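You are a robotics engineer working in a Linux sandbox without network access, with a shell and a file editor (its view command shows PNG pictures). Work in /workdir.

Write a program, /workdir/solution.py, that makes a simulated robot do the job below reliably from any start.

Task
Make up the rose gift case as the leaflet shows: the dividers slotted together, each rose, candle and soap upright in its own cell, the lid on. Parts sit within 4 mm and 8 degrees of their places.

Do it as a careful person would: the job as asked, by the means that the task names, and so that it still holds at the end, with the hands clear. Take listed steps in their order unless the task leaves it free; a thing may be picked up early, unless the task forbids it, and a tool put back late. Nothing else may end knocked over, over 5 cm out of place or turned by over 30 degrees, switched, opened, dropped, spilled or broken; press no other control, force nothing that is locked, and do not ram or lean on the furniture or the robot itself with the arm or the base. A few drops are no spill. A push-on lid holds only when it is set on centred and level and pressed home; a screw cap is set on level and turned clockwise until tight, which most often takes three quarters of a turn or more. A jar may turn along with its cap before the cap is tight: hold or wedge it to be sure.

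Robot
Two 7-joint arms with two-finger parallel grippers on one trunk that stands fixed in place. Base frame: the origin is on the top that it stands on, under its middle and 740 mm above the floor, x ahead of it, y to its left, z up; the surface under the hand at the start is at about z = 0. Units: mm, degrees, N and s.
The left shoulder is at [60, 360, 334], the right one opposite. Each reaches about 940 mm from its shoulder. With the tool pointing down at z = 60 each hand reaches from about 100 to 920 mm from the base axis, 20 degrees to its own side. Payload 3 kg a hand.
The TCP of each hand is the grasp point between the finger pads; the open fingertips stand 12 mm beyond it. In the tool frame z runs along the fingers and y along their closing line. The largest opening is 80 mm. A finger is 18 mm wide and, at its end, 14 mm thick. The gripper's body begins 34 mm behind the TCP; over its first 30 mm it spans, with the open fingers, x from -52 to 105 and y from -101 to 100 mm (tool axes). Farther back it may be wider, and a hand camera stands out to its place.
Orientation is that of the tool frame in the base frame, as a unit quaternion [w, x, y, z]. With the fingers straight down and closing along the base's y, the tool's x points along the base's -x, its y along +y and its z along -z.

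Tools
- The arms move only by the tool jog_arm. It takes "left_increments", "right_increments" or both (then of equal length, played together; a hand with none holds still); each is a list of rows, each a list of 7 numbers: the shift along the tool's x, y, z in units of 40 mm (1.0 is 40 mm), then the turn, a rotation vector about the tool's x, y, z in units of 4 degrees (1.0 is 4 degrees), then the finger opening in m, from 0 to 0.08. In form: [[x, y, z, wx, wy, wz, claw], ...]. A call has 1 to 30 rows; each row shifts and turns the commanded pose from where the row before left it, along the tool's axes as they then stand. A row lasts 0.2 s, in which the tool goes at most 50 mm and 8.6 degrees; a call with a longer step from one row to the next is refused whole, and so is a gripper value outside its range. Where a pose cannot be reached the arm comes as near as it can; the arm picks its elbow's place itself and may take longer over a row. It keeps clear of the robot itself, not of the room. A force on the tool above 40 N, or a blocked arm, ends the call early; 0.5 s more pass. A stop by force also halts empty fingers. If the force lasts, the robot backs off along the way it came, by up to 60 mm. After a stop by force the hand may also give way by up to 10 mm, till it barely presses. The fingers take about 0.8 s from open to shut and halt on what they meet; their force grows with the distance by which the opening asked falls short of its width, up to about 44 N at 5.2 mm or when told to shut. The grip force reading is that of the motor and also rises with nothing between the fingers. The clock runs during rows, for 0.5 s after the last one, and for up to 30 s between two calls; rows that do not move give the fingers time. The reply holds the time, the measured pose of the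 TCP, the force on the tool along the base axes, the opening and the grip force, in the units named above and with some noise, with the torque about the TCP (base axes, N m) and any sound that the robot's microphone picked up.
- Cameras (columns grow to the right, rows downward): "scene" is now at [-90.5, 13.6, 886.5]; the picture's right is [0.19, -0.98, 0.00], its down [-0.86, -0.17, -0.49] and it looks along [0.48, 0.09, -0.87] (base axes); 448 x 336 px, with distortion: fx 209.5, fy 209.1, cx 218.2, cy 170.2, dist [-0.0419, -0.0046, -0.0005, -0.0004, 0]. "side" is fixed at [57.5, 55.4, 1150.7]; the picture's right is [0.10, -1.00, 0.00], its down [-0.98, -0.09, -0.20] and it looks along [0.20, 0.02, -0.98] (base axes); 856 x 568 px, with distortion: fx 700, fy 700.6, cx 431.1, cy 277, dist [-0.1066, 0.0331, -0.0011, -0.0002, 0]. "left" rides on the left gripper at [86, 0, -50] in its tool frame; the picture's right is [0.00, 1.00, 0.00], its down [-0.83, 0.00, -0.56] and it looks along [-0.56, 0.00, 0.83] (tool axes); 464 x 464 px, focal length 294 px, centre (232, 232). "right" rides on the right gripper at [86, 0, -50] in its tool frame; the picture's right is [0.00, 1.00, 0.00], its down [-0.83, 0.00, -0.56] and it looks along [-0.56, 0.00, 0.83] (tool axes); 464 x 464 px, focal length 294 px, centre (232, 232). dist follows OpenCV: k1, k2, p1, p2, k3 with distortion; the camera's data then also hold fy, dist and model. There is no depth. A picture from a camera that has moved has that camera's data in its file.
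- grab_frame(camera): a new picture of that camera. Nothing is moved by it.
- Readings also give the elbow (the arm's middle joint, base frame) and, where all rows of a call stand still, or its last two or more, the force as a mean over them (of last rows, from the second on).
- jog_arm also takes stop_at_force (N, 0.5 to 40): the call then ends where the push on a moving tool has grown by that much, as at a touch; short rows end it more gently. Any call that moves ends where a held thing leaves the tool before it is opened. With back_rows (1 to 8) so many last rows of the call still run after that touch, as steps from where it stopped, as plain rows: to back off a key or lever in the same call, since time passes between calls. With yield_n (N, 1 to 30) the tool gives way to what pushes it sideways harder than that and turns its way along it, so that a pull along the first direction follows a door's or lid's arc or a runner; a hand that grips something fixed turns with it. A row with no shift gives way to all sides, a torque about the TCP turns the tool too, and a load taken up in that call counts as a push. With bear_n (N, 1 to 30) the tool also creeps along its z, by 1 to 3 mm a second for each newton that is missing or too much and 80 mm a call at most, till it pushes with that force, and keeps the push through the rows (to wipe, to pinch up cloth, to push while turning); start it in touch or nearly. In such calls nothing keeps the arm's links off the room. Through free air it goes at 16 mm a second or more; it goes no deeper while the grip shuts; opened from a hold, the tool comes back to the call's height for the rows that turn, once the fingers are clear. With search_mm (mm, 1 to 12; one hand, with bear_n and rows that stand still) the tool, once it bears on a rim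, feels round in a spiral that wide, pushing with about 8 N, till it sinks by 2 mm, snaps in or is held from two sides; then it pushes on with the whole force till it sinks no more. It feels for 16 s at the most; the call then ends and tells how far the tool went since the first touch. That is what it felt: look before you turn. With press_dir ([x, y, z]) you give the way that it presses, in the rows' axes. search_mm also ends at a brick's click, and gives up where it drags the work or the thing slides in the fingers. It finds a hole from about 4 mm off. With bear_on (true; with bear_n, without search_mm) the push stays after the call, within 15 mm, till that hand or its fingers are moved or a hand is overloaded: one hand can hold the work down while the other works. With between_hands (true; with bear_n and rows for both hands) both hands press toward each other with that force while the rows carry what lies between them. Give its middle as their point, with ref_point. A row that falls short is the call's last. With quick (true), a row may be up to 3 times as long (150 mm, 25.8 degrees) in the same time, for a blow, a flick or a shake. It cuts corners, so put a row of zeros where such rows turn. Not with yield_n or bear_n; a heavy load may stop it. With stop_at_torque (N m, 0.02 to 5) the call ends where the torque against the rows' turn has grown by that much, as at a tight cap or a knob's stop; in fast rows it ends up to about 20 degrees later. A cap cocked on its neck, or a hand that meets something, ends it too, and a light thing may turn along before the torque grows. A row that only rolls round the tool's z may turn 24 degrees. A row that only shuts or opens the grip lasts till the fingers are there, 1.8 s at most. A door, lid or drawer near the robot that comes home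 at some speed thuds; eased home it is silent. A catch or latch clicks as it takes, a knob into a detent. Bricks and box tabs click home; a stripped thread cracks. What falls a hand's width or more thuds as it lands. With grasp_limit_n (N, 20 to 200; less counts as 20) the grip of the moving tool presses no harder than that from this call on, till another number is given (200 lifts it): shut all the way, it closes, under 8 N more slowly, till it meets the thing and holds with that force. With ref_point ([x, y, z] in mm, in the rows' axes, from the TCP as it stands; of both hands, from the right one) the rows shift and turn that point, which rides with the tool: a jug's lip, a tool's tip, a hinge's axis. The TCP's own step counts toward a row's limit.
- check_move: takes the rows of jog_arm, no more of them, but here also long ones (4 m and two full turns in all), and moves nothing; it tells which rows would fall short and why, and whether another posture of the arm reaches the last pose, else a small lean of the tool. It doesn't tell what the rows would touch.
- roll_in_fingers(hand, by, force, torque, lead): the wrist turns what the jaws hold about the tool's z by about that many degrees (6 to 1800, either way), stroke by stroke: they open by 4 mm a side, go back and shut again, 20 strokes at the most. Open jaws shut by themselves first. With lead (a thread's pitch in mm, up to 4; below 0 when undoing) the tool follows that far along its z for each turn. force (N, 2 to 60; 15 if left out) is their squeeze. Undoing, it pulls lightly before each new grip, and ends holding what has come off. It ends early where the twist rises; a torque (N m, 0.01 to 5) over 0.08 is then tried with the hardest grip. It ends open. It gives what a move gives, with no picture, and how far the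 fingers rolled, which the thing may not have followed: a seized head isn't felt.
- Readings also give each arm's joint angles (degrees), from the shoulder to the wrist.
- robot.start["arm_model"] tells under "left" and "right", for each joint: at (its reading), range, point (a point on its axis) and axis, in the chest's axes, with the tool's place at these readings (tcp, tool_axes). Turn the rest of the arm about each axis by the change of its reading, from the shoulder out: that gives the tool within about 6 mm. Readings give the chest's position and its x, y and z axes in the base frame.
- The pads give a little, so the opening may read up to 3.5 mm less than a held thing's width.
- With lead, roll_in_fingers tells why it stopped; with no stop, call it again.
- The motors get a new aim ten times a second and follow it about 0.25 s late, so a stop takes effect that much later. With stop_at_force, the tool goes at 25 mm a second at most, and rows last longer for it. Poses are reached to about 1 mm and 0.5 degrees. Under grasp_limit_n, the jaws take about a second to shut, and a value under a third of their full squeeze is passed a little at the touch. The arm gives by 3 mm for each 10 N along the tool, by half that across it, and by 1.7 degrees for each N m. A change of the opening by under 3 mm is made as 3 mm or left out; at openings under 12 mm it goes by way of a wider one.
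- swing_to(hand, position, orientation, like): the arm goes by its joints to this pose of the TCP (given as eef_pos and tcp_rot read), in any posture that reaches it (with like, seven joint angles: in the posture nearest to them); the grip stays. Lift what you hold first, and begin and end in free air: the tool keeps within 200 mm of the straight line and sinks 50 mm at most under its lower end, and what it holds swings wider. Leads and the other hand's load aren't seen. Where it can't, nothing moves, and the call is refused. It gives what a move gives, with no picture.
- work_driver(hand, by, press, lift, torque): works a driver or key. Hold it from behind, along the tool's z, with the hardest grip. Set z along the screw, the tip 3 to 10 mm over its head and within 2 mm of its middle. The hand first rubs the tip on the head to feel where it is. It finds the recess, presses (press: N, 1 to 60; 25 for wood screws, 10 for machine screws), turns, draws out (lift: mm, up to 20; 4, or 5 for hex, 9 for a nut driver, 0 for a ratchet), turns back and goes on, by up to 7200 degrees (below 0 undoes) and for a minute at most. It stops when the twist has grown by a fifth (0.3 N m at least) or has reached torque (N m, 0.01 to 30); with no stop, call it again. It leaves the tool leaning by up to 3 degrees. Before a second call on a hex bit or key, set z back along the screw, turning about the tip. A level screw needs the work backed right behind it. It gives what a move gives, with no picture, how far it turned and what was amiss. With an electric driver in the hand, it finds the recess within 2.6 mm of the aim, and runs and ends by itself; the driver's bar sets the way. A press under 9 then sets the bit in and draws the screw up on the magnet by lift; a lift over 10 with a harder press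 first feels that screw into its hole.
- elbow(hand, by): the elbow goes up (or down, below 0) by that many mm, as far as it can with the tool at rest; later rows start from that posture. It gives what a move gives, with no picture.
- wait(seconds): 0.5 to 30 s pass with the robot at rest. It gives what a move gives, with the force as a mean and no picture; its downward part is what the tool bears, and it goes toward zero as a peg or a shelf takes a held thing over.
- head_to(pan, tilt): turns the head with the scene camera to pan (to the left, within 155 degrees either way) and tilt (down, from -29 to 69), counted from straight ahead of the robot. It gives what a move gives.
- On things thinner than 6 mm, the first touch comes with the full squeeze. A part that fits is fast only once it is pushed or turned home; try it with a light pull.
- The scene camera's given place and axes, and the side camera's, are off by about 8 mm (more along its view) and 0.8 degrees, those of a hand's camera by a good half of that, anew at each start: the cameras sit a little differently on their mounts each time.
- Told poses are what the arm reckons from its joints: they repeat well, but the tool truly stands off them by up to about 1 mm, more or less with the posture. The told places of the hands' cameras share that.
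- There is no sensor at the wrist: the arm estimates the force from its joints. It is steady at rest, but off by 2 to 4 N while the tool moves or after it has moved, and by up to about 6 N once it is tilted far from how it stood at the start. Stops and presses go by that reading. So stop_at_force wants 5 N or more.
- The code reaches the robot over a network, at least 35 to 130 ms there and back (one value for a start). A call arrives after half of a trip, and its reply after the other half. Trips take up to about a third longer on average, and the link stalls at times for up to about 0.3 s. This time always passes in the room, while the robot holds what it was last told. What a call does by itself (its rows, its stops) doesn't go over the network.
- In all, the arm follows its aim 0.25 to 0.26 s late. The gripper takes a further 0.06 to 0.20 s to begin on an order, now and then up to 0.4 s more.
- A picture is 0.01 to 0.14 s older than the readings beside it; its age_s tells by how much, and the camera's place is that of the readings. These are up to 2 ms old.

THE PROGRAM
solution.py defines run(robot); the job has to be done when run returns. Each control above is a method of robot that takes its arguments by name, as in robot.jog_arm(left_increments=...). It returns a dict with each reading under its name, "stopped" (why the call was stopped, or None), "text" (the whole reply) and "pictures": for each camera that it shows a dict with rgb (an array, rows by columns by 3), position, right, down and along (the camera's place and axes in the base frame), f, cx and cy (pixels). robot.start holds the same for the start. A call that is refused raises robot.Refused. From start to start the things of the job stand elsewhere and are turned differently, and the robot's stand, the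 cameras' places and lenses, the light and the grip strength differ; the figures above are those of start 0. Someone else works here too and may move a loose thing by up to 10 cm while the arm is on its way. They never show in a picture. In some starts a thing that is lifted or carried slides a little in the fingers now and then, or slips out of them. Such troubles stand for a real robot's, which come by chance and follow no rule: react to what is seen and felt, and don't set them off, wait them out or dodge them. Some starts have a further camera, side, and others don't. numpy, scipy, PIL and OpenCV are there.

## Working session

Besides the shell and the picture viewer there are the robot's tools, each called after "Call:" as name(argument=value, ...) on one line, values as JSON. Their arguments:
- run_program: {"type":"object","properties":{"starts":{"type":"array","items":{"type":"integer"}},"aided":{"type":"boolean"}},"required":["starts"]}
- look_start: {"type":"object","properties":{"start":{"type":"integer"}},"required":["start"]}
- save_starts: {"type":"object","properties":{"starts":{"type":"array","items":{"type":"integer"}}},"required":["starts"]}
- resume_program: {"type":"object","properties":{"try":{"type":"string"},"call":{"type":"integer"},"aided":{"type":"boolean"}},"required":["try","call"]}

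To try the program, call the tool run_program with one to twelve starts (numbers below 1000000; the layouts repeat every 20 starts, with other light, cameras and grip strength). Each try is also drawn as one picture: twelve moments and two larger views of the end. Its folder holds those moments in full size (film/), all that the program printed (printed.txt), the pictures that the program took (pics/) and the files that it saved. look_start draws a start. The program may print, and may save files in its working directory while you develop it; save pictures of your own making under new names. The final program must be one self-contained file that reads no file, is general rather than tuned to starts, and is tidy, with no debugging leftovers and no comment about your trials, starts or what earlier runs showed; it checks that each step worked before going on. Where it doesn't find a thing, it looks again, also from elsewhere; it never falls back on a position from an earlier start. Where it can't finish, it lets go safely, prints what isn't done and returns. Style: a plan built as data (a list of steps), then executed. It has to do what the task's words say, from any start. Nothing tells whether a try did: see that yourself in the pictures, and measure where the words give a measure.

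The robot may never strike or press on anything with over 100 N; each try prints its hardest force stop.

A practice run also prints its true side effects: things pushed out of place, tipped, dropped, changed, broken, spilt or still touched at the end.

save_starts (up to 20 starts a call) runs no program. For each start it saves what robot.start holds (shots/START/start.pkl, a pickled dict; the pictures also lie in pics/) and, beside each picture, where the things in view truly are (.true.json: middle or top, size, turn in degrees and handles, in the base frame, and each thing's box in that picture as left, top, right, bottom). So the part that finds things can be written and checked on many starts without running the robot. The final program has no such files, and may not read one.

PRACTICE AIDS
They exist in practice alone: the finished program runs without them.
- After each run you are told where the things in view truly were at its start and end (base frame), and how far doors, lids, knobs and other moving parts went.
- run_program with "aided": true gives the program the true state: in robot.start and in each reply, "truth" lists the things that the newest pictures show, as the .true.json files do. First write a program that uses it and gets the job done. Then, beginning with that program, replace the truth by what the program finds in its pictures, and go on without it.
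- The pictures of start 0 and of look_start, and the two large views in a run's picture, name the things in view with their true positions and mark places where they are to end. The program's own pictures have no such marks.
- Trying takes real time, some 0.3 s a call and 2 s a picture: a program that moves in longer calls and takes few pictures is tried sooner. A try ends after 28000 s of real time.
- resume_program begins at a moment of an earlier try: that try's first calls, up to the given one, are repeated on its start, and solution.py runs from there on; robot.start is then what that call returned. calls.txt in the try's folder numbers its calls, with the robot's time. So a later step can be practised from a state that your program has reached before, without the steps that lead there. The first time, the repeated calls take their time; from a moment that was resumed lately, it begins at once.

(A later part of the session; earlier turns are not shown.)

```bash
cd /workdir; sed -n 1,520p clean.py
```

```text
"""Makes up the rose gift case with two arms, seeing through the cameras on their hands.

Lengths are in mm. Angles are in degrees unless a name or a comment says otherwise.
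A pose is a 4 x 4 matrix in the base frame.
"""
from contextlib import suppress
from copy import copy
from dataclasses import dataclass, replace
from itertools import permutations, product, repeat

import cv2
import numpy as np
from scipy.spatial import cKDTree
from scipy.spatial.transform import Rotation

UP = np.array([0.0, 0.0, 1.0])
CAMERA = np.array([86.0, 0.0, -50.0])  # in the tool's frame


class Trouble(Exception):
    """A step did not work out; it may be tried again after a new look."""


# ---------------------------------------------------------------- geometry

def turn(axis, degrees):
    """Rotation matrices about a coordinate axis (0, 1 or 2), for one angle or an array of them."""
    angle = np.radians(degrees)
    i, j = (axis + 1) % 3, (axis + 2) % 3
    rot = np.zeros(np.shape(angle) + (3, 3))
    rot[..., axis, axis] = 1
    rot[..., i, i] = rot[..., j, j] = np.cos(angle)
    rot[..., j, i] = np.sin(angle)
    rot[..., i, j] = -np.sin(angle)
    return rot


def pose(position=(0, 0, 0), rot=np.eye(3)):
    """A pose, or an array of poses from arrays of positions and rotations."""
    result = np.tile(np.eye(4), np.broadcast_shapes(np.shape(position)[:-1], np.shape(rot)[:-2]) + (1, 1))
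    result[..., :3, :3], result[..., :3, 3] = rot, position
    return result


def small_pose(six):
    """A pose from a shift and a rotation vector in degrees."""
    return pose(six[:3], cv2.Rodrigues(np.radians(np.asarray(six[3:6], float)))[0])


def about(point, change):
    """A change of pose, or an array of them, made about a point instead of the origin."""
    return pose(point) @ change @ pose(np.negative(point))


def inverse(frame):
    return pose(-frame[:3, :3].T @ frame[:3, 3], frame[:3, :3].T)


def carry(frame, points):
    """Points given in a frame, as seen from outside it."""
    return np.asarray(points, float) @ frame[:3, :3].T + frame[:3, 3]


def shifted(frame, by):
    return pose(frame[:3, 3] + by, frame[:3, :3])


def rotation_vector(rot):
    return Rotation.from_matrix(rot).as_rotvec(degrees=True)


def difference(a, b):
    """The distance and the angle between two poses."""
    return norm(a[:3, 3] - b[:3, 3]), norm(rotation_vector(a[:3, :3].T @ b[:3, :3]))


def between(a, b, share):
    rot = small_pose([0, 0, 0, *share * rotation_vector(a[:3, :3].T @ b[:3, :3])])[:3, :3]
    return pose(a[:3, 3] + share * (b[:3, 3] - a[:3, 3]), a[:3, :3] @ rot)


def norm(vectors):
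    return np.sqrt(np.sum(np.square(vectors), axis=-1))


def unit(vectors):
    return vectors / np.maximum(norm(vectors), 1e-9)[..., None]


def bearing(vector):
    return np.degrees(np.arctan2(vector[1], vector[0]))


def yaw_of(frame):
    return bearing(frame[:3, 0])


def tilt_of(frame):
    return np.degrees(np.arccos(np.clip(frame[2, 2], -1, 1)))


def wrap(degrees, period=360):
    return (degrees + period / 2) % period - period / 2


def pointing_down(yaw, pitch=0.0):
    """The tool pointing down, its camera facing `yaw`; a pitch above 0 raises the camera's side."""
    return turn(2, yaw) @ np.diag([-1.0, 1.0, -1.0]) @ turn(1, pitch)


def facing(eye, target, yaw):
    """The tool's pose with its camera at `eye`, turned toward `yaw`, and `target` in sight clear of the fingers."""
    sight = unit(np.subtract(target, eye))
    across = turn(2, yaw)[:, 1]
    across = unit(across - (across @ sight) * sight)
    rot = np.c_[np.cross(across, sight), across, sight] @ turn(1, 24)
    return pose(eye - rot @ CAMERA, rot)


def line_points(start, end, spacing):
    return np.linspace(start, end, int(np.ceil(norm(np.subtract(end, start)) / spacing)) + 1)


def corners(half, z=0.0):
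    """The corners of a level rectangle, counter-clockwise."""
    return np.array([(half[0] * i, half[1] * j, z) for i, j in ((1, -1), (1, 1), (-1, 1), (-1, -1))], float)


def ring_points(half, z, spacing):
    ends = corners(half, z)
    return np.vstack([line_points(ends[k - 1], ends[k], spacing)[1:] for k in range(4)])


def sheet_points(half, z, spacing):
    xs, ys = (line_points([-h], [h], spacing)[:, 0] for h in half)
    return np.array([(x, y, z) for x in xs for y in ys])


def as_balls(points, radius=0.0):
    points = np.atleast_2d(points)
    return np.c_[points, np.broadcast_to(radius, len(points))]


def box_gaps(boxes, points):
    """The distance of each point from the nearest of some boxes, given by their opposite corners."""
    excess = np.abs(points[..., None, :] - boxes.mean(1)) - (boxes[:, 1] - boxes[:, 0]) / 2
    return (norm(np.maximum(excess, 0)) + np.minimum(excess.max(-1), 0)).min(-1)


def boxes_around(points, size=60.0):
    """Boxes of at most about that size that together hold some points."""
    cells = np.unique((points - points.min(0)) // size, axis=0, return_inverse=True)[1].ravel()
    return np.array([(points[cells == k].min(0), points[cells == k].max(0)) for k in range(cells.max() + 1)])


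def box_corners(boxes):
    picks = np.array(list(product((0, 1), repeat=3)))
    return np.asarray(boxes)[:, picks, np.arange(3)].reshape(-1, 3)


# ---------------------------------------------------------------- the shape of the robot

LINKS = [(0, 0, 0), (0, 0, -90), (0, 316, 90), (82.5, 0, 90), (-82.5, 384, -90), (0, 0, 90), (88, 0, 90)]
WRIST_TO_TCP = 207.0
LINK_BALLS = [  # link (0 is the foot, seen from the shoulder), middle in that link, radius
    (0, 0, 0, -314, 72), (0, 0, 0, -260, 63), (0, 0, 0, -205, 57), (0, -75, 0, -285, 75),
    (1, 0, -75, 0, 58), (1, 0, -30, 0, 60), (1, 0, -35, -65, 60), (1, 0, -10, -120, 58), (1, 0, 0, -165, 56),
    (2, 0, 0, 30, 60), (2, 0, 0, 75, 58), (2, 0, -65, 35, 60), (2, 0, -120, 10, 58), (2, 0, -170, 0, 56),
    (3, 0, 0, -100, 57), (3, 25, 20, -55, 55), (3, 82, 62, 0, 53), (3, 82, 20, 0, 53),
    (4, 0, 0, 20, 53), (4, 0, 0, 62, 53), (4, -45, 45, 25, 55), (4, -82, 95, 0, 57),
    (5, 0, 0, -225, 56), (5, 0, 35, -180, 48), (5, 0, 70, -130, 38), (5, 0, 85, -75, 40),
    (5, 0, 82, 0, 50), (5, 0, 35, 0, 48),
    (6, 0, 0, 10, 48), (6, 45, 10, 0, 48), (6, 88, 38, 0, 46), (6, 88, -10, 0, 46),
    (7, 0, 0, 75, 46),
]
BALL_LINK = np.array([ball[0] for ball in LINK_BALLS])
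BALL_MIDDLE = np.array([ball[1:4] for ball in LINK_BALLS], float)
BALL_RADIUS = np.array([ball[4] for ball in LINK_BALLS], float)
HAND_BOXES = np.array([  # body, camera and back plate, by opposite corners in the tool frame
    ((-24, -98, -50), (24, 98, -34)), ((-30, -102, -60), (30, 102, -42)), ((-33, -103, -135), (33, 103, -60)),
    ((33, -20, -105), (115, 20, -52)), ((-52, -25, -90), (-33, 25, -46))], float)
FINGERTIP = 12.0
MAST = as_balls(line_points((0, 0, 0), (-90, 0, 900), 60), 70)
COLUMNS = np.vstack([as_balls(line_points((60, y, 70), (60, y, 330), 45), 98) for y in (-360, 360)])  # barred to hands


def finger_boxes(opening):
    half = opening / 2
    one = np.array([((-9, half, -8), (9, half + 14, FINGERTIP)), ((-11, half + 3, -20), (11, half + 19, -8)),
                    ((-11, half + 8, -34), (11, half + 26, -20))], float)
    return np.vstack([one, np.sort(one * [1, -1, 1], axis=1)])


class Chain:
    """The kinematics of one arm. A posture is its seven joint readings."""

    def __init__(self, model, chest):
        self.sign = np.sign(model['axis'][0][2])
        self.shoulder = np.add(chest, model['point'][0])
        self.low, self.high = np.array(model['range'], float).T

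    def frames(self, postures):
        """Axes and origins of the foot, the seven links and the tool."""
        s = self.sign
        angles = np.atleast_2d(postures) * [s, 1, s, -1, s, -1, s] + [0, 0, 0, 0, 0, 180, 180]
        rots = [np.tile(np.eye(3), (len(angles), 1, 1))]
        origins = [np.tile(self.shoulder, (len(angles), 1))]
        for (across, along, twist), angle in zip(LINKS, angles.T):
            origins.append(origins[-1] + rots[-1] @ (turn(0, twist) @ [across, 0, along]))
            rots.append(rots[-1] @ turn(0, twist) @ turn(2, angle))
        origins.append(origins[-1] + WRIST_TO_TCP * rots[-1][:, :, 2])
        return np.stack(rots + rots[-1:], 1), np.stack(origins, 1)

    def tool(self, posture):
        rots, origins = self.frames(posture)
        return pose(origins[0, -1], rots[0, -1])

    def balls(self, rots, origins):
        return origins[:, BALL_LINK] + np.einsum('nbij,bj->nbi', rots[:, BALL_LINK], BALL_MIDDLE)

    def room_in_joints(self, postures):
        return np.minimum(postures - self.low, self.high - postures).min(-1)

    def postures(self, tool, step=5.0):
        """All postures that reach a pose, with the last joint taken in steps."""
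        s = self.sign
        last = np.arange(self.low[6] + 3, self.high[6] - 2, step)
        rot6 = tool[:3, :3] @ turn(2, -s * last - 180) @ turn(0, -90)
        wrist = tool[:3, 3] - WRIST_TO_TCP * tool[:3, 2] - LINKS[6][0] * rot6[:, :, 0]
        back6 = np.einsum('nji,nj->ni', rot6, self.shoulder - wrist)
        bend, upper, fore = LINKS[3][0], LINKS[2][1], LINKS[4][1]
        a, b = np.hypot(bend, upper), np.hypot(bend, fore)
        cosine = (a * a + b * b - norm(back6) ** 2) / (2 * a * b)
        q4 = np.degrees(np.arccos(np.clip(cosine, -1, 1)) - np.pi
                        - np.arctan2(bend, upper) - np.arctan2(bend, fore))
        back4 = turn(2, -q4) @ np.array([-bend, -upper, 0]) - [-bend, fore, 0]
        sine = back6[:, 2] / back4[:, 0]
        valid = (np.abs(cosine) < 1) & (np.abs(sine) < 1)
        first = np.degrees(np.arcsin(np.clip(sine, -1, 1)))
        found = []
        for q5, side in product((first, 180 - first), (1, -1)):
            q6 = np.degrees(np.arctan2(back4[:, 1], back4[:, 0] * np.cos(np.radians(q5)))
                            - np.arctan2(back6[:, 1], back6[:, 0]))
            forearm = turn(0, 90) @ turn(2, q4) @ turn(0, -90) @ turn(2, q5) @ turn(0, 90) @ turn(2, q6)
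            rot3 = rot6 @ forearm.transpose(0, 2, 1)
            q1 = np.degrees(np.arctan2(side * rot3[:, 1, 2], side * rot3[:, 0, 2]))
            q2 = np.degrees(side * np.arccos(np.clip(rot3[:, 2, 2], -1, 1)))
            q3 = np.degrees(np.arctan2(side * rot3[:, 2, 1], -side * rot3[:, 2, 0]))
            found.append(np.stack([s * q1, q2, s * q3, -q4, s * wrap(q5), wrap(110 - q6) + 70, last], 1)[valid])
        found = np.vstack(found)
        return found[self.room_in_joints(found) > 2]

    def follow(self, posture, tools):
        """The postures along a list of nearby poses, each by the least change; None if one is out of reach."""
        signs = np.array([self.sign, 1, self.sign, -1, self.sign, -1, self.sign])
        posture, result = np.array(posture, float), []
        for tool in tools:
            for _ in range(8):
                rots, origins = (each[0] for each in self.frames(posture))
                error = np.r_[(tool[:3, 3] - origins[-1]) / 300,
                              cv2.Rodrigues(tool[:3, :3] @ rots[-1].T)[0].ravel()]
                if norm(error) < 2e-3:
                    break
                axes = rots[1:8, :, 2] * signs[:, None]
                jacobian = np.c_[np.cross(axes, origins[-1] - origins[1:8]) / 300, axes].T
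                room = np.minimum(posture - self.low, self.high - posture)
                weighted = jacobian * np.clip(room / 15, 0.02, 1)
                change = weighted.T @ np.linalg.solve(weighted @ jacobian.T + 1e-4 * np.eye(6), error)
                posture = np.clip(posture + np.degrees(change), self.low + 1, self.high - 1)
            else:
                return None
            result.append(posture)
        return np.array(result)


# ---------------------------------------------------------------- moving an arm

ROW_SECONDS, ROW_SHIFT, ROW_TURN, ROWS_A_CALL = 0.2, 40.0, 4.0, 30
AMPLE = 45.0  # the gap that a way through the air should keep if it can
NO_POINTS, NO_BALLS, NO_BOXES = np.zeros((0, 3)), np.zeros((0, 4)), np.zeros((0, 2, 3))


class Stopped(Trouble):
    """The robot ended a move early."""


class Touched(Stopped):
    """The robot ended a move at a force."""


class Lost(Stopped):
    """What the hand held has slipped out of it."""


@dataclass
class Option:
    """One way to do something: poses to pass in straight moves, and how good that is."""
    score: float
    way: list
    thing: object = None  # what is picked up there,
    hold: np.ndarray = None  # the tool's pose in that thing's frame,
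    spin: float = 0.0  # and by how much the thing is turned on its place
    posture: np.ndarray = None


def best_first(options):
    return sorted(options, key=lambda option: -option.score)


def top_rated(pairs):
    return sorted(pairs, key=lambda pair: -pair[0])


class Clutter:
    """What an arm has to keep clear of: some points, and the sides of the box that it has to stay in."""

    def __init__(self, points, room):
        self.points, self.room = points, room
        self.tree = cKDTree(points)

    def gaps_to_room(self, points):
        return np.minimum(points - self.room[0], self.room[1] - points).min(-1)

    def gap_to_boxes(self, tool, boxes, enough=30.0):
        ends = carry(tool, box_corners(boxes))
        near = self.points[((self.points > ends.min(0) - enough) & (self.points < ends.max(0) + enough)).all(1)]
        return box_gaps(boxes, carry(inverse(tool), near)).min(initial=min(enough, self.gaps_to_room(ends).min()))

    def let_through(self, options, opening, gap):
        """Those options that leave the hand a gap, the best first; more room counts in their favour."""
        boxes, passed = np.vstack([HAND_BOXES, finger_boxes(opening)]), []
        for option in options:
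            room = min(self.gap_to_boxes(tool, boxes) for tool in option.way)
            if room >= gap:
                passed.append(replace(option, score=option.score + 2 * min(room, 10)))
        return best_first(passed)

    def gaps_to_balls(self, middles, radii):
        gaps = np.minimum(self.gaps_to_room(middles), self.tree.query(middles, distance_upper_bound=130)[0])
        return (gaps - radii).min(-1)


class Arm:
    """One arm with its hand: what it last read, where it is told to be, and how it gets elsewhere."""

    def __init__(self, robot, name):
        self.robot, self.name = robot, name
        self.chain = Chain(robot.start['arm_model'][name], robot.start['chest position'])
        self.side = np.sign(self.chain.shoulder[1])
        self.neighbour = NO_BALLS  # the other arm, where it rests
        self.load = NO_BOXES
        self.lens, self.cast = np.zeros(6), np.zeros(2)
        self.random = np.random.default_rng(0)
        self.read(robot.start)
        self.aim, self.opening = self.tool, min(self.width, 80.0)

    def read(self, reply):
        w, x, y, z = reply[self.name + '_tcp_rot']
        self.tool = pose(reply[self.name + '_eef_pos'], Rotation.from_quat([x, y, z, w]).as_matrix())
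        self.posture = np.array(reply[self.name + '_joint angles'], float)
        self.width = reply[self.name + '_width']

    def take_in(self, reply):
        """Reads the reply to a move, and raises if the move was cut short."""
        self.read(reply)
        why = reply['stopped']
        if why:
            self.aim = self.tool
            kind = Lost if 'left the' in why else Touched if 'force' in why or 'touch' in why else Stopped
            raise kind(f'the {self.name} arm {why}')

    def look(self):
        """A picture from the hand's camera, once the arm has come to rest."""
        self.read(self.robot.wait(seconds=0.5))
        return View(self.robot.grab_frame(camera=self.name)['pictures'][self.name], self)

    def boxes(self, opening=None):
        return np.vstack([HAND_BOXES, finger_boxes(self.width if opening is None else opening), self.load])

    def body(self):
        """The whole arm as balls, for the other one to keep clear of."""
        links = as_balls(self.chain.balls(*self.chain.frames(self.posture))[0], BALL_RADIUS)
        hand = [(0, -65, -75), (0, 0, -75), (0, 65, -75), (75, 0, -75), (0, -30, -20), (0, 30, -20)]
        return np.vstack([links, as_balls(carry(self.tool, hand), 55)])

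    # ---- clearance

    def own_gaps(self, postures, clutter):
        """For each posture, the least gap of the links from anything and of the hand from the robot."""
        rots, origins = self.chain.frames(postures)
        middles = self.chain.balls(rots, origins)
        inner, outer, moving = BALL_LINK <= 2, BALL_LINK >= 5, BALL_LINK >= 2
        gaps = (norm(middles[:, inner, None] - middles[:, None, outer])
                - BALL_RADIUS[inner, None] - BALL_RADIUS[outer]).min((1, 2))
        foreign = np.vstack([self.neighbour, MAST])
        gaps = np.minimum(gaps, (norm(middles[:, moving, None] - foreign[:, :3])
                                 - BALL_RADIUS[moving, None] - foreign[:, 3]).min((1, 2)) - 10)
        gaps = np.minimum(gaps, clutter.gaps_to_balls(middles[:, moving], BALL_RADIUS[moving]) - 5)
        foreign = np.vstack([foreign, COLUMNS])
        around = np.concatenate([middles[:, inner], np.tile(foreign[:, :3], (len(middles), 1, 1))], 1)
        local = np.einsum('nbi,nij->nbj', around - origins[:, -1:], rots[:, -1])
        hand = box_gaps(np.vstack([HAND_BOXES[1:], finger_boxes(80)[[0, 3]], self.load]), local)
        gaps = np.minimum(gaps, (hand - np.r_[BALL_RADIUS[inner], foreign[:, 3]]).min(1))
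        forearm = np.einsum('nbi,nij->nbj', middles[:, BALL_LINK == 5] - origins[:, -1:], rots[:, -1])
        return np.minimum(gaps, (box_gaps(HAND_BOXES[2:4], forearm) - BALL_RADIUS[BALL_LINK == 5]).min(1) + 15)

    def ease(self, postures, clutter):
        """How comfortable each posture is, by its gaps and by the room left in the joints; under 0 is unfit."""
        gaps, room = self.own_gaps(postures, clutter), self.chain.room_in_joints(postures)
        return np.minimum(np.minimum(gaps, 45), 3 * (room - 2))

    def clearance(self, postures, clutter, margin):
        """0 for a way with ample room, less for a narrower one, and None if it does not even keep a margin.

        Near its ends a way need not be wider than it is there."""
        own = self.own_gaps(postures, clutter)
        if own.min() < min(10, own[0] - 2, own[-1] - 2):
            return None
        rots, origins = self.chain.frames(postures)
        boxes = self.boxes()
        gaps = np.array([clutter.gap_to_boxes(pose(origin, rot), boxes, AMPLE)
                         for origin, rot in zip(origins[:, -1], rots[:, -1])])
        if gaps.min() < min(margin, gaps[0] - 2, gaps[-1] - 2):
            return None
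        gaps, widening = np.minimum(gaps, own + 15), 4.0 * np.arange(len(gaps)) - 8
        wanted = np.minimum(gaps[0] + widening, gaps[-1] + widening[::-1]).clip(max=AMPLE)
        return min((gaps - wanted).min(), 0)

    # ---- straight moves

    def rows(self, goals, speed, turn_speed=38.0):
        """Rows of jog_arm from the present aim through some poses, slowing down at the last."""
        rows, at = [], self.aim
        for goal in goals:
            distance, angle = difference(at, goal)
            count = int(np.ceil(max(distance / speed, angle / turn_speed) / ROW_SECONDS + 1e-6))
            shares = list(np.arange(1, count + 1) / count)
            if goal is goals[-1] and max(distance / 10, angle / 3) > count:
                shares.insert(-1, 1 - 0.2 / count)
            origin = at
            for share in shares:
                to = between(origin, goal, share)
                step = inverse(at) @ to
                rows.append([*step[:3, 3] / ROW_SHIFT, *rotation_vector(step[:3, :3]) / ROW_TURN,
                             self.opening / 1000])
                at = to
        return [[float(value) for value in row] for row in rows]

    def still_rows(self):
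        return [[0.0] * 6 + [self.opening / 1000]] * 2

    def jog(self, rows, **options):
        for first in range(0, len(rows), ROWS_A_CALL):
            reply = self.robot.jog_arm(**{self.name + '_increments': rows[first:first + ROWS_A_CALL]}, **options)
            self.take_in(reply)

    def move(self, *goals, speed=120.0, **options):
        """Takes the tool through some poses in straight lines."""
        self.jog(self.rows(goals, speed), **options)
        distance, angle = difference(self.tool, goals[-1])
        self.aim = goals[-1]
        if distance > 6 or angle > 3:
            self.aim = self.tool
            raise Trouble(f'the {self.name} arm fell short by {distance:.0f} mm and {angle:.0f} degrees')

    def settle(self, goal, within=0.45):
        """Corrects the aim until the tool stands at a pose as exactly as it will."""
        for _ in range(3):
            distance, angle = difference(self.tool, goal)
            if distance < within and angle < within / 2:
                break
            self.move(goal @ inverse(self.tool) @ self.aim, speed=40.0)

    def feel(self, by, force, speed=20.0):
        """Shifts the tool until it touches something; returns how much of the way was left."""
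        goal = shifted(self.tool, by)
        try:
            self.move(shifted(self.aim, by), speed=speed, stop_at_force=force)
        except Touched:
            return (goal[:3, 3] - self.tool[:3, 3]) @ unit(by)
        return 0.0

    def feel_around(self, radius, force):
        """Bears down on what the tool has touched and feels around for a place where it sinks."""
        with suppress(Stopped):
            self.jog(self.still_rows(), bear_n=force, search_mm=radius, press_dir=(-self.tool[2, :3]).tolist())
        self.aim = self.tool

    def can_move(self, *goals):
        rows = self.rows(goals, speed=2000.0, turn_speed=400.0)
        reply = self.robot.check_move(**{self.name + '_increments': rows})
        return 'fall short' not in reply['text']

    def grip(self, opening, **options):
        self.opening = float(np.clip(opening, 0, 80))
        self.jog(self.still_rows(), **options)

    def trace(self, posture, goals):
        """The postures that straight moves through some poses would pass, or None."""
        tools, at = [], self.chain.tool(posture)
        for goal in goals:
            distance, angle = difference(at, goal)
            count = int(max(distance / 25, angle / 8)) + 1
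            tools += [between(at, goal, (k + 1) / count) for k in range(count)]
            at = goal
        return self.chain.follow(posture, tools)

    # ---- swings

    def joint_line(self, start, end):
        return np.linspace(start, end, int(np.abs(end - start).max() / 4) + 2)

    def routes(self, goal, clutter):
        """Lists of postures by which to go to a posture: straight, by way of lifted ones, and by chance detours."""
        yield [goal]
        lifted = []
        for posture in (self.posture, goal):
            way = self.trace(posture, [shifted(self.chain.tool(posture), 90 * UP)])
            lifted.append(posture if way is None else way[-1])
        yield lifted + [goal]
```

```bash
cd /workdir; sed -n 520,1000p clean.py
```

```text
        yield lifted + [goal]
        for spread in np.repeat([10, 20, 35, 50], 25):
            via = (lifted[0] + lifted[1]) / 2 + self.random.normal(0, spread, 7)
            via = np.clip(via, self.chain.low + 10, self.chain.high - 10)
            if self.own_gaps(via, clutter)[0] > 25 and self.chain.tool(via)[2, 3] > 120:
                yield [via, goal]
                yield [lifted[0], via, lifted[1], goal]

    def route(self, goal, clutter, margin):
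        """The postures to pass on a way to a posture that has ample room, or the most room found; or None."""
        rated = []
        for stops in self.routes(goal, clutter):
            line = np.vstack([self.joint_line(a, b) for a, b in zip([self.posture] + stops, stops)])
            room = self.clearance(line, clutter, margin)
            if room is not None:
                rated.append((room - 0.1 * len(line), stops))
            if room == 0 or len(rated) == 8:
                break
        return top_rated(rated)[0][1] if rated else None

    def swing(self, stops):
        """Goes through some postures, in pieces so short that the arm cannot stray far from the line between them.

        Returns whether the robot took them all."""
        for stop in stops:
            line = self.joint_line(self.posture, stop)
            pieces = int(np.ceil((len(line) - 1) / (5 if len(self.load) else 8)))
            first, length = 0, int(np.ceil((len(line) - 1) / pieces))
            while np.abs(line[-1] - line[first]).max() > 1:
                last = min(first + length, len(line) - 1)
                while not self.swing_once(line[last]):
                    last = (first + last) // 2
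                    if last == first:
                        return False
                first = last
        return True

    def swing_once(self, posture):
        goal = self.chain.tool(posture)
        x, y, z, w = Rotation.from_matrix(goal[:3, :3]).as_quat()
        try:
            reply = self.robot.swing_to(hand=self.name, position=goal[:3, 3].tolist(), like=posture.tolist(),
                                        orientation=[float(w), float(x), float(y), float(z)])
        except self.robot.Refused:
            return False
        self.take_in(reply)
        self.aim = self.tool
        return True

    # ---- getting somewhere

    def stances(self, way, clutter):
        """Postures at the first of some poses from which straight moves get through the rest.

        Returns pairs of a score and a posture, the best first."""
        postures = self.chain.postures(way[-1])
        if not len(postures):
            return []
        ease = self.ease(postures, clutter)
        change = np.abs(postures - self.posture) @ [1, 1, 1, 1, 1, 1, 0.4]
        scores = np.where(ease > 0, ease - 0.03 * change - 0.04 * np.abs(postures[:, [2, 4]]).sum(1), -np.inf)
        found, tried = [], []
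        for k in np.argsort(-scores):
            if len(tried) == 4 or not np.isfinite(scores[k]):
                break
            if any(np.abs(postures[k] - other).max() < 25 for other in tried):
                continue
            tried.append(postures[k])
            back = self.trace(postures[k], way[::-1])
            least = -1 if back is None else self.ease(back, clutter).min()
            if least > 0:
                found.append((scores[k] + min(least - ease[k], 0) - max(20 - least, 0), back[-1]))
        return top_rated(found)

    def glides(self, posture, way, clutter, margin):
        """Clear routes in straight moves from a posture to a way and through it: their room, ease and stops."""
        here, goal = self.chain.tool(posture), way[0]
        heights = max(here[2, 3], goal[2, 3]) + np.array([0, 30, 70])
        leads = [[]] + [[shifted(end, (z - end[2, 3]) * UP) for end in (here, goal)] for z in heights]
        leads.append([self.clear_of_shoulder(between(here, goal, 0.5), heights[1])])
        present = self.ease(posture[None], clutter)[0]
        for lead in leads:
            there = self.trace(posture, lead + [goal])
            rest = None if there is None else self.trace(there[-1], way)
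            room = None if rest is None else self.clearance(np.vstack([posture, there]), clutter, margin)
            if room is not None:
                on_the_way, at_the_end = self.ease(there, clutter).min(), self.ease(rest, clutter).min()
                yield room, at_the_end if on_the_way > present - 3 else min(on_the_way, at_the_end), lead

    def clear_of_shoulder(self, tool, z):
        """A pose moved to a height, and outward to where the arm is not folded."""
        outward = (tool[:3, 3] - self.chain.shoulder) * (1, 1, 0)
        return shifted(tool, unit(outward) * max(380 - norm(outward), 0) + (z - tool[2, 3]) * UP)

    def glide(self, way, clutter, margin, least):
        """Goes to the first pose of a way in straight moves, if that leaves the arm fit for the rest."""
        for _, ease, lead in top_rated(self.glides(self.posture, way, clutter, margin)):
            if ease >= least and self.can_move(*lead, *way):
                self.move(*lead, way[0], speed=130 if len(self.load) else 200)
                return True
        return False

    def reach(self, way, clutter, margin=15.0):
        """Goes to the first of some poses, in a posture from which the rest can follow in straight moves.

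        Returns whether it found a way there."""
        for unfold in (True, False):
            distance, angle = difference(self.aim, way[0])
            if len(self.load) or distance < 250 and angle < 50:
                if self.glide(way, clutter, margin, least=5 if len(self.load) else 18):
                    return True
            for _, posture in self.stances(way, clutter):
                stops = self.route(posture, clutter, margin)
                if stops and self.swing(stops) and (len(way) == 1 or self.can_move(*way)):
                    return True
            if self.glide(way, clutter, margin, least=1):
                return True
            if not (unfold and self.glide([self.clear_of_shoulder(self.aim, self.aim[2, 3] + 60)], clutter, 5, -10)):
                return False

    def reach_any(self, options, clutter):
        """Goes to the start of the first option that it finds a way to, and returns that option."""
        for option in options:
            if self.reach(option.way, clutter):
                return option
        raise Trouble(f'the {self.name} arm finds no way')

    def swerve(self, tool):
        """By how much a pose has the camera face away from straight out."""
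        return wrap(bearing(-tool[:3, 0]) - bearing(tool[:3, 3] - self.chain.shoulder))

    def rank(self, options, clutter, count=5):
        """The first few of some options that the arm can follow, scored anew, with the postures to begin in."""
        ranked = []
        for option in options:
            stances = self.stances(option.way, clutter)
            if stances:
                ranked.append(replace(option, score=option.score + stances[0][0], posture=stances[0][1]))
            if len(ranked) == count:
                break
        return best_first(ranked)

    def rank_onward(self, posture, options, clutter, count=4):
        """As `rank`, but favouring what straight moves from a posture lead to."""
        ranked = []
        for option in self.rank(options, clutter, count):
            _, ease, _ = next(self.glides(posture, option.way, clutter, 10), (0, -1, []))
            ranked.append(replace(option, score=option.score + (ease if ease > 5 else -40)))
        return best_first(ranked)

    def go_look(self, eye, target, clutter, swerve):
        """A picture of a place from some point, with the hand turned about `swerve` from straight out; or None."""
        ahead = bearing(np.subtract(target, self.chain.shoulder)) + swerve
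        options = [Option(-0.2 * abs(off) - 0.05 * abs(wrap(ahead + off - bearing(-self.tool[:3, 0]))),
                          [facing(eye, target, ahead + off)]) for off in range(-180, 180, 30)]
        for option in self.rank(clutter.let_through(options, self.width, 18), clutter, count=3):
            if self.reach(option.way, clutter):
                return self.look()
        return None


# ---------------------------------------------------------------- the parts
# Each part's frame stands in the middle of its foot, with x along its length.

MAT_TOP = 8.0
CASE_INSIDE, CASE_RIM, CASE_FOOT = (90.0, 81.0), (97.2, 88.2), (104.0, 95.0)
CASE_TOP, CASE_FLOOR = 31.0, 5.5
CELL = np.array([61.0, 55.0])
DIVIDERS = {'long divider': 93.0, 'short divider': 84.0}  # half lengths
DIVIDER_HEIGHT, DIVIDER_THICKNESS = 26.0, 3.0
DIVIDER_END = np.array([(-1.3, 0), (0, 3), (0, 23), (-1.3, 26)])  # the corners of an end, along and up
HOLDER_PLACE = 55.0  # a loose divider stands in two blocks, this far from its middle
LID_SIDES, LID_FRAME, LID_TOP = (103.0, 94.0), (101.7, 92.7), 57.0
KNOB_RADIUS, KNOB_TOP = 11.0, 80.0
LEAFLET_HALF, LEAFLET_TOP, LEAFLET_LEAN = 210.0, 275.0, 0.5  # a little taller and steeper than it is, to be safe
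ROSE = [(0, 13.3), (11, 15.5), (22, 18.5), (30, 19.6), (36, 19.2), (40.5, 17.4), (43, 14)]
ROSE_SHOULDER = 33.0
PROFILES = {  # heights and radii of the round parts
    'red rose': np.array(ROSE), 'white rose': np.array(ROSE), 'candle': np.array([(0, 18.2), (38.5, 19.3)]),
    'soap': np.array([(0, 17.9), (2.4, 20.1), (31.7, 20.7), (36.4, 17.6)])}
WAIST = 20.0  # about half the height of each of them


def ground_near(z):
    """The height of a mat or of the table, whichever a foot that is seen at some height stands on."""
    return MAT_TOP if z > 4.5 else 0.0


def circle_points(radius, z, count):
    return carry(pose(z * UP), turn(2, np.arange(count) * 360 / count)[:, :, 0] * radius)


def middle_of(kind):
    return UP * (WAIST if kind in PROFILES else DIVIDER_HEIGHT / 2 if kind in DIVIDERS else 0)


def surface_points(kind):
    """Points that cover a part closely enough for no finger to fit between them."""
    if kind in PROFILES:
        heights, radii = PROFILES[kind].T
        rings = [circle_points(np.interp(z, heights, radii), z, 14) for z in np.linspace(0, heights[-1], 6)]
        return np.vstack(rings + [circle_points(7, z, 4) for z in heights[[0, -1]]])
    if kind in DIVIDERS:
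        return np.vstack([ring_points((DIVIDERS[kind], DIVIDER_THICKNESS / 2), z, 7)
                          for z in np.linspace(0, DIVIDER_HEIGHT, 3)])
    if kind == 'holder':
        return np.vstack([sheet_points((12, 7), 9, 5) + (x, 0, 0) for x in (-HOLDER_PLACE, HOLDER_PLACE)])
    if kind == 'case':
        return np.vstack([ring_points(CASE_INSIDE, CASE_TOP, 7), ring_points(CASE_RIM, CASE_TOP, 7),
                          ring_points(CASE_FOOT, 14, 7), sheet_points(CASE_INSIDE, CASE_FLOOR, 12)])
    if kind == 'lid':
        return np.vstack([sheet_points(LID_SIDES, LID_TOP, 11), circle_points(KNOB_RADIUS, KNOB_TOP, 8)]
                         + [ring_points(LID_SIDES, z, 11) for z in np.linspace(0, LID_TOP, 6)])
    return np.vstack([line_points((z * LEAFLET_LEAN, -LEAFLET_HALF, z), (z * LEAFLET_LEAN, LEAFLET_HALF, z), 13)
                      for z in np.linspace(0, LEAFLET_TOP, 24)])


@dataclass(eq=False)
class Thing:
    kind: str
    frame: np.ndarray
    step: object = None  # the step for which it was set in the case
    fallen: bool = False  # whether it is where it has to be cleared away from

    def middle(self):
        return carry(self.frame, middle_of(self.kind))

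    def points(self):
        return carry(self.frame, surface_points(self.kind))

    def solids(self):
        """Convex pieces, each given by points, that cover the thing."""
        if self.kind != 'case':
            return [self.points()]
        rings = [corners(CASE_INSIDE, CASE_FLOOR), corners(CASE_INSIDE, CASE_TOP), corners(CASE_RIM, CASE_TOP),
                 corners(CASE_FOOT, 14), corners(CASE_FOOT, 0)]
        return [carry(self.frame, np.vstack([ring[[k - 1, k]] for ring in rings])) for k in range(4)]


# ---------------------------------------------------------------- pictures

TINTS = {  # 100 log(red / green) and 100 log(blue / green), which shade does not change
    'wood': (17, -27), 'mat': (21, -16), 'wax': (4, -14), 'white': (0, -2), 'slate': (-3, 10),
    'purple': (23, 43), 'red': (70, 10), 'green': (-30, -45), 'gold': (25, -60)}
BODY_TINTS = {'red rose': ('red',), 'white rose': ('white', 'wax'), 'candle': ('wax', 'white'), 'soap': ('purple',),
              **dict.fromkeys(DIVIDERS, ('wood',))}
FOOT_TINTS = {'red rose': ('green',), 'white rose': ('green',), 'candle': ('gold',), 'soap': (),
              **dict.fromkeys(DIVIDERS, ())}
BLACK = 6  # what is darker than this has no tint to speak of
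TINTS_OF = {kind: BODY_TINTS[kind] + FOOT_TINTS[kind] for kind in BODY_TINTS}


def blurred(picture):
    return cv2.GaussianBlur(picture['rgb'].astype(np.float32), (0, 0), 0.7)


def tint_of(rgb):
    return 100 * np.log((rgb[..., ::2] + 4) / (rgb[..., 1:2] + 4))


def sample(image, pixels):
    """The values of an image at some pixels, 0 outside it."""
    grid = np.ascontiguousarray(pixels, np.float32)
    grid = grid.reshape(len(grid), -1, 2)
    return cv2.remap(image, grid, None, cv2.INTER_LINEAR).reshape(pixels.shape[:-1] + image.shape[2:])


def edge_field(image, faint=0.04):
    """For each pixel, twice the angle of the slope there, as a complex number whose size is near 1 at a clear edge."""
    down, across = np.gradient(image, axis=(0, 1))
    slopes = (across + 1j * down) ** 2
    return slopes.sum(2) / (np.abs(slopes).sum(2) + faint ** 2)


class View:
    """A picture from the camera on a hand."""

    def __init__(self, picture, arm):
        self.arm, self.tool, self.width = arm, arm.tool, arm.width
        self.told = pose(picture['position'], np.array([picture[axis] for axis in ('right', 'down', 'along')]).T)
        self.focal, self.centre = picture['f'], np.array([picture['cx'], picture['cy']]) - 0.5
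        self.rgb = blurred(picture)
        self.blue = self.rgb[..., 2].copy()
        self.gold = 30 * (np.sqrt(self.rgb[..., 1] + 4) - np.sqrt(self.blue + 4))
        self.tint = tint_of(self.rgb)
        self.refresh()

    def refresh(self):
        """Applies what is known of the camera's true place and colour cast."""
        self.camera = self.told @ small_pose(self.arm.lens)
        self.eye = self.camera[:3, 3]
        gaps = norm(self.tint[..., None, :] - np.float32(self.arm.cast + np.array(list(TINTS.values()))))
        self.labels = gaps.argmin(-1).astype(np.uint8)
        washed_out = (self.blue > 250) & (self.tint - self.arm.cast > (9, 4)).all(-1)
        self.labels[washed_out] = list(TINTS).index('purple')
        fingers = self.covered([carry(self.tool, box_corners([box])) for box in finger_boxes(self.width)], 8)
        self.free = 1 - fingers

    def align(self, seen, true):
        """Shifts the camera so that what it shows at one pose comes to lie at another."""
        self.camera = true @ inverse(seen) @ self.camera
        self.eye = self.camera[:3, 3]

    def pixels(self, points):
        """Pixels of points that are given in the camera's frame."""
        return self.centre + self.focal * points[..., :2] / np.maximum(points[..., 2:], 1.0)

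    def project(self, points):
        return self.pixels(carry(inverse(self.camera), points))

    def covered(self, solids, margin):
        """The pixels that some convex solids, given by their points, cover."""
        mask = np.zeros(self.blue.shape, np.uint8)
        for solid in solids:
            hull = cv2.convexHull(self.project(solid).clip(-4000, 4000).astype(np.int32))
            cv2.fillConvexPoly(mask, hull, 1)
            cv2.polylines(mask, [hull], True, 1, 2 * margin + 1)
        return mask.astype(np.float32)

    def clear_of(self, solids):
        """The pixels that show neither the fingers nor some solids."""
        return self.free * (1 - self.covered(solids, 2))

    def mask(self, *tints):
        return np.float32([name in tints for name in TINTS])[self.labels]

    def shows(self, points):
        points = np.atleast_2d(points)
        return (sample(self.free, self.project(points)) > 0.99) & self.overlooks(points)

    def overlooks(self, points):
        """Whether some points are near enough, or seen steeply enough, to tell what stands there."""
        sights = self.eye - points
        return norm(sights[..., :2]) < np.maximum(1.15 * sights[..., 2], 250)


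def colour_cast(views):
    """How far a camera shifts the tints, judged by the table top."""
    tints, cast = np.vstack([view.tint[::4, ::4].reshape(-1, 2) for view in views]), np.zeros(2)
    for _ in range(6):
        offsets = np.vstack([tints - TINTS['wood'], tints - TINTS['mat']])
        cast = np.median(offsets[norm(offsets - cast) < 6], axis=0)
    return cast


class Chart:
    """A grid over the table, onto which pictures are laid."""

    def __init__(self, step, low=(90.0, -800.0), high=(720.0, 800.0)):
        self.step = step
        self.places = np.stack(np.meshgrid(*(np.arange(a, b, step) for a, b in zip(low, high)), indexing='ij'), -1)

    def lay(self, views, image_of, z, hidden=()):
        """The mean of some images over a level plane, and where any of them shows it past some solids."""
        points = np.dstack([self.places, np.full(self.places.shape[:2], z)])
        total, count = np.zeros((2,) + points.shape[:2], np.float32)
        for view in views:
            pixels = view.project(points)
            weight = sample(view.clear_of(hidden), pixels) * view.overlooks(points)
            total += weight * sample(image_of(view), pixels)
            count += weight
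        return total / np.maximum(count, 1e-3), np.minimum(count, 1)

    def mean_over(self, layer, points):
        """For each place, the mean of a layer over some points laid out around that place."""
        cells = np.round(points[:, :2] / self.step).astype(int)
        reach = np.abs(cells).max(0)
        kernel = np.zeros(2 * reach + 1, np.float32)
        np.add.at(kernel, tuple((cells + reach).T), 1 / len(points))
        return cv2.filter2D(layer, -1, kernel, borderType=cv2.BORDER_CONSTANT)

    def best_places(self, rate, yaws, count=1, apart=25.0):
        """The level frames that rate highest, with their ratings; `rate` gives a layer for each rotation."""
        ratings = np.array([rate(turn(2, yaw)) for yaw in yaws])
        best, found = ratings.max(0), []
        for _ in range(count):
            cell = np.unravel_index(best.argmax(), best.shape)
            found.append((best[cell], pose([*self.places[cell], 0], turn(2, yaws[ratings[:, *cell].argmax()]))))
            best[norm(self.places - self.places[cell]) < apart] = -np.inf
        return found


# ---------------------------------------------------------------- fitting parts with straight edges

ROUNDED = -1.0


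def make_marks(points, along, outward, style=0.0):
    """Points on an edge of a part, each with the edge's direction and the way to its darker side.

    With a width as `style` they lie on a bright line instead; a ROUNDED edge is sharp only as a skyline."""
    points = np.atleast_2d(points)
    return np.c_[points, np.tile([*along, *outward, style], (len(points), 1))]


def rectangle_marks(half, z, sign=1, style=0.0):
    ends = corners(half, z)
    return np.vstack([make_marks(line_points(a, b, 4)[2:-2], unit(b - a), sign * np.cross(unit(b - a), UP), style)
                      for a, b in zip(np.roll(ends, 1, axis=0), ends)])


def match_marks(view, image, free, seen, marks, reach):
    """Searches an image across each mark; `seen` is the part's pose in the camera's frame.

    Returns which marks are in sight, which of them were found, where, and their normals."""
    points, along, outward, style = np.split(marks, [3, 6, 9], axis=1)
    local = carry(seen, points)
    pixels = view.pixels(local)
    normals = unit(view.pixels(carry(seen, points + 0.5 * along)) - pixels)[:, ::-1] * [1, -1]
    normals[np.sum((view.pixels(carry(seen, points + 0.5 * outward)) - pixels) * normals, 1) < 0] *= -1
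    offsets = np.arange(-reach, reach + 0.1, 0.25)

    def profile(shift):
        return sample(image, pixels[:, None] + (offsets + shift)[..., None] * normals[:, None])

    half = np.maximum(style * view.focal / np.maximum(local[:, 2:], 30) / 2, 1.0)
    crest = (profile(1 - half) + profile(half - 1) - profile(-1 - half) - profile(half + 1)) / 2
    strength = np.where(style > 0, crest, profile(-1.0) - profile(1.0))
    best = strength.argmax(1)
    middle = np.clip(best, 1, len(offsets) - 2)
    before, peak, after = (strength[np.arange(len(best)), middle + k] for k in (-1, 0, 1))
    shifts = offsets[middle] + 0.125 * (before - after) / np.minimum(before - 2 * peak + after, -1e-6)
    shown = (local[:, 2] > 20) & (sample(free, pixels + np.array([-4, 4])[:, None, None] * normals).min(0) > 0.99)
    shown &= (style[:, 0] != ROUNDED) | (np.sum(outward @ seen[:3, :3].T * unit(local), 1) > 0.25)
    return shown, shown & (best == middle) & (peak > 6), pixels + shifts[:, None] * normals, normals


@dataclass
class Fit:
    values: np.ndarray
    shown: np.ndarray  # for each view and mark, whether the mark is in sight
    met: np.ndarray  # and whether it lies on an edge

    def shares(self):
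        return self.met.sum(1) / np.maximum(self.shown.sum(1), 1)


def fit_marks(views, channel, marks, seen, spread, reaches, hidden=()):
    """Fits some values, which start at 0 and may be off by `spread`, so that marks lie on the edges seen.

    `seen(values, view)` is the part's pose in that view's camera frame."""
    values, spread = np.zeros(len(spread)), np.array(spread, float)
    frees = [view.clear_of(hidden) for view in views]

    def errors(x):
        return [np.sum((view.pixels(carry(seen(x, view), marks[:, :3])) - pixels) * normals, 1)
                for view, (_, _, pixels, normals) in zip(views, matches)]

    for reach in reaches:
        matches = [match_marks(view, getattr(view, channel), free, seen(values, view), marks, reach)
                   for view, free in zip(views, frees)]
        used = np.concatenate([match[1] for match in matches])
        for _ in range(4):
            error = np.concatenate(errors(values))
            slopes = np.array([np.concatenate(errors(values + 0.01 * axis)) - error
                               for axis in np.eye(len(values))]) / 0.01
            weighted = slopes * used / (1 + (error / (0.25 * reach + 0.2)) ** 2)
            values = values - np.linalg.solve(weighted @ slopes.T + np.diag(spread ** -2.0),
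                                              weighted @ error + values * spread ** -2.0)
    return Fit(values, np.array([match[0] for match in matches]),
               np.array([match[1] for match in matches]) & (np.abs(errors(values)) < 1.5))


def level_change(values):
    """A pose from a shift in x and y and a turn about z."""
    return pose([values[0], values[1], 0], turn(2, values[2]))


CASE_MARKS = np.vstack([rectangle_marks(np.add(CASE_RIM, 0.3), CASE_TOP, style=ROUNDED),
                        rectangle_marks(np.subtract(CASE_INSIDE, 0.3), CASE_TOP, -1)])
LID_MARKS = np.vstack([rectangle_marks(LID_FRAME, z, style=2.5) for z in (3.2, LID_TOP - 1.8)])


def spot_case(views):
    """Where the case about is, by its white rim."""
    chart = Chart(3.0)
    blue, _ = chart.lay(views, lambda view: view.blue / (cv2.blur(view.blue, (41, 41)) + 10), CASE_TOP)
    inside, rim, outside = (ring_points(np.add(CASE_INSIDE, grown), 0, 2) for grown in (-9, 3.5, 13))

    def rate(rot):
        return 3 * chart.mean_over(blue, rim @ rot.T) - chart.mean_over(blue, np.vstack([inside, outside, outside])
```

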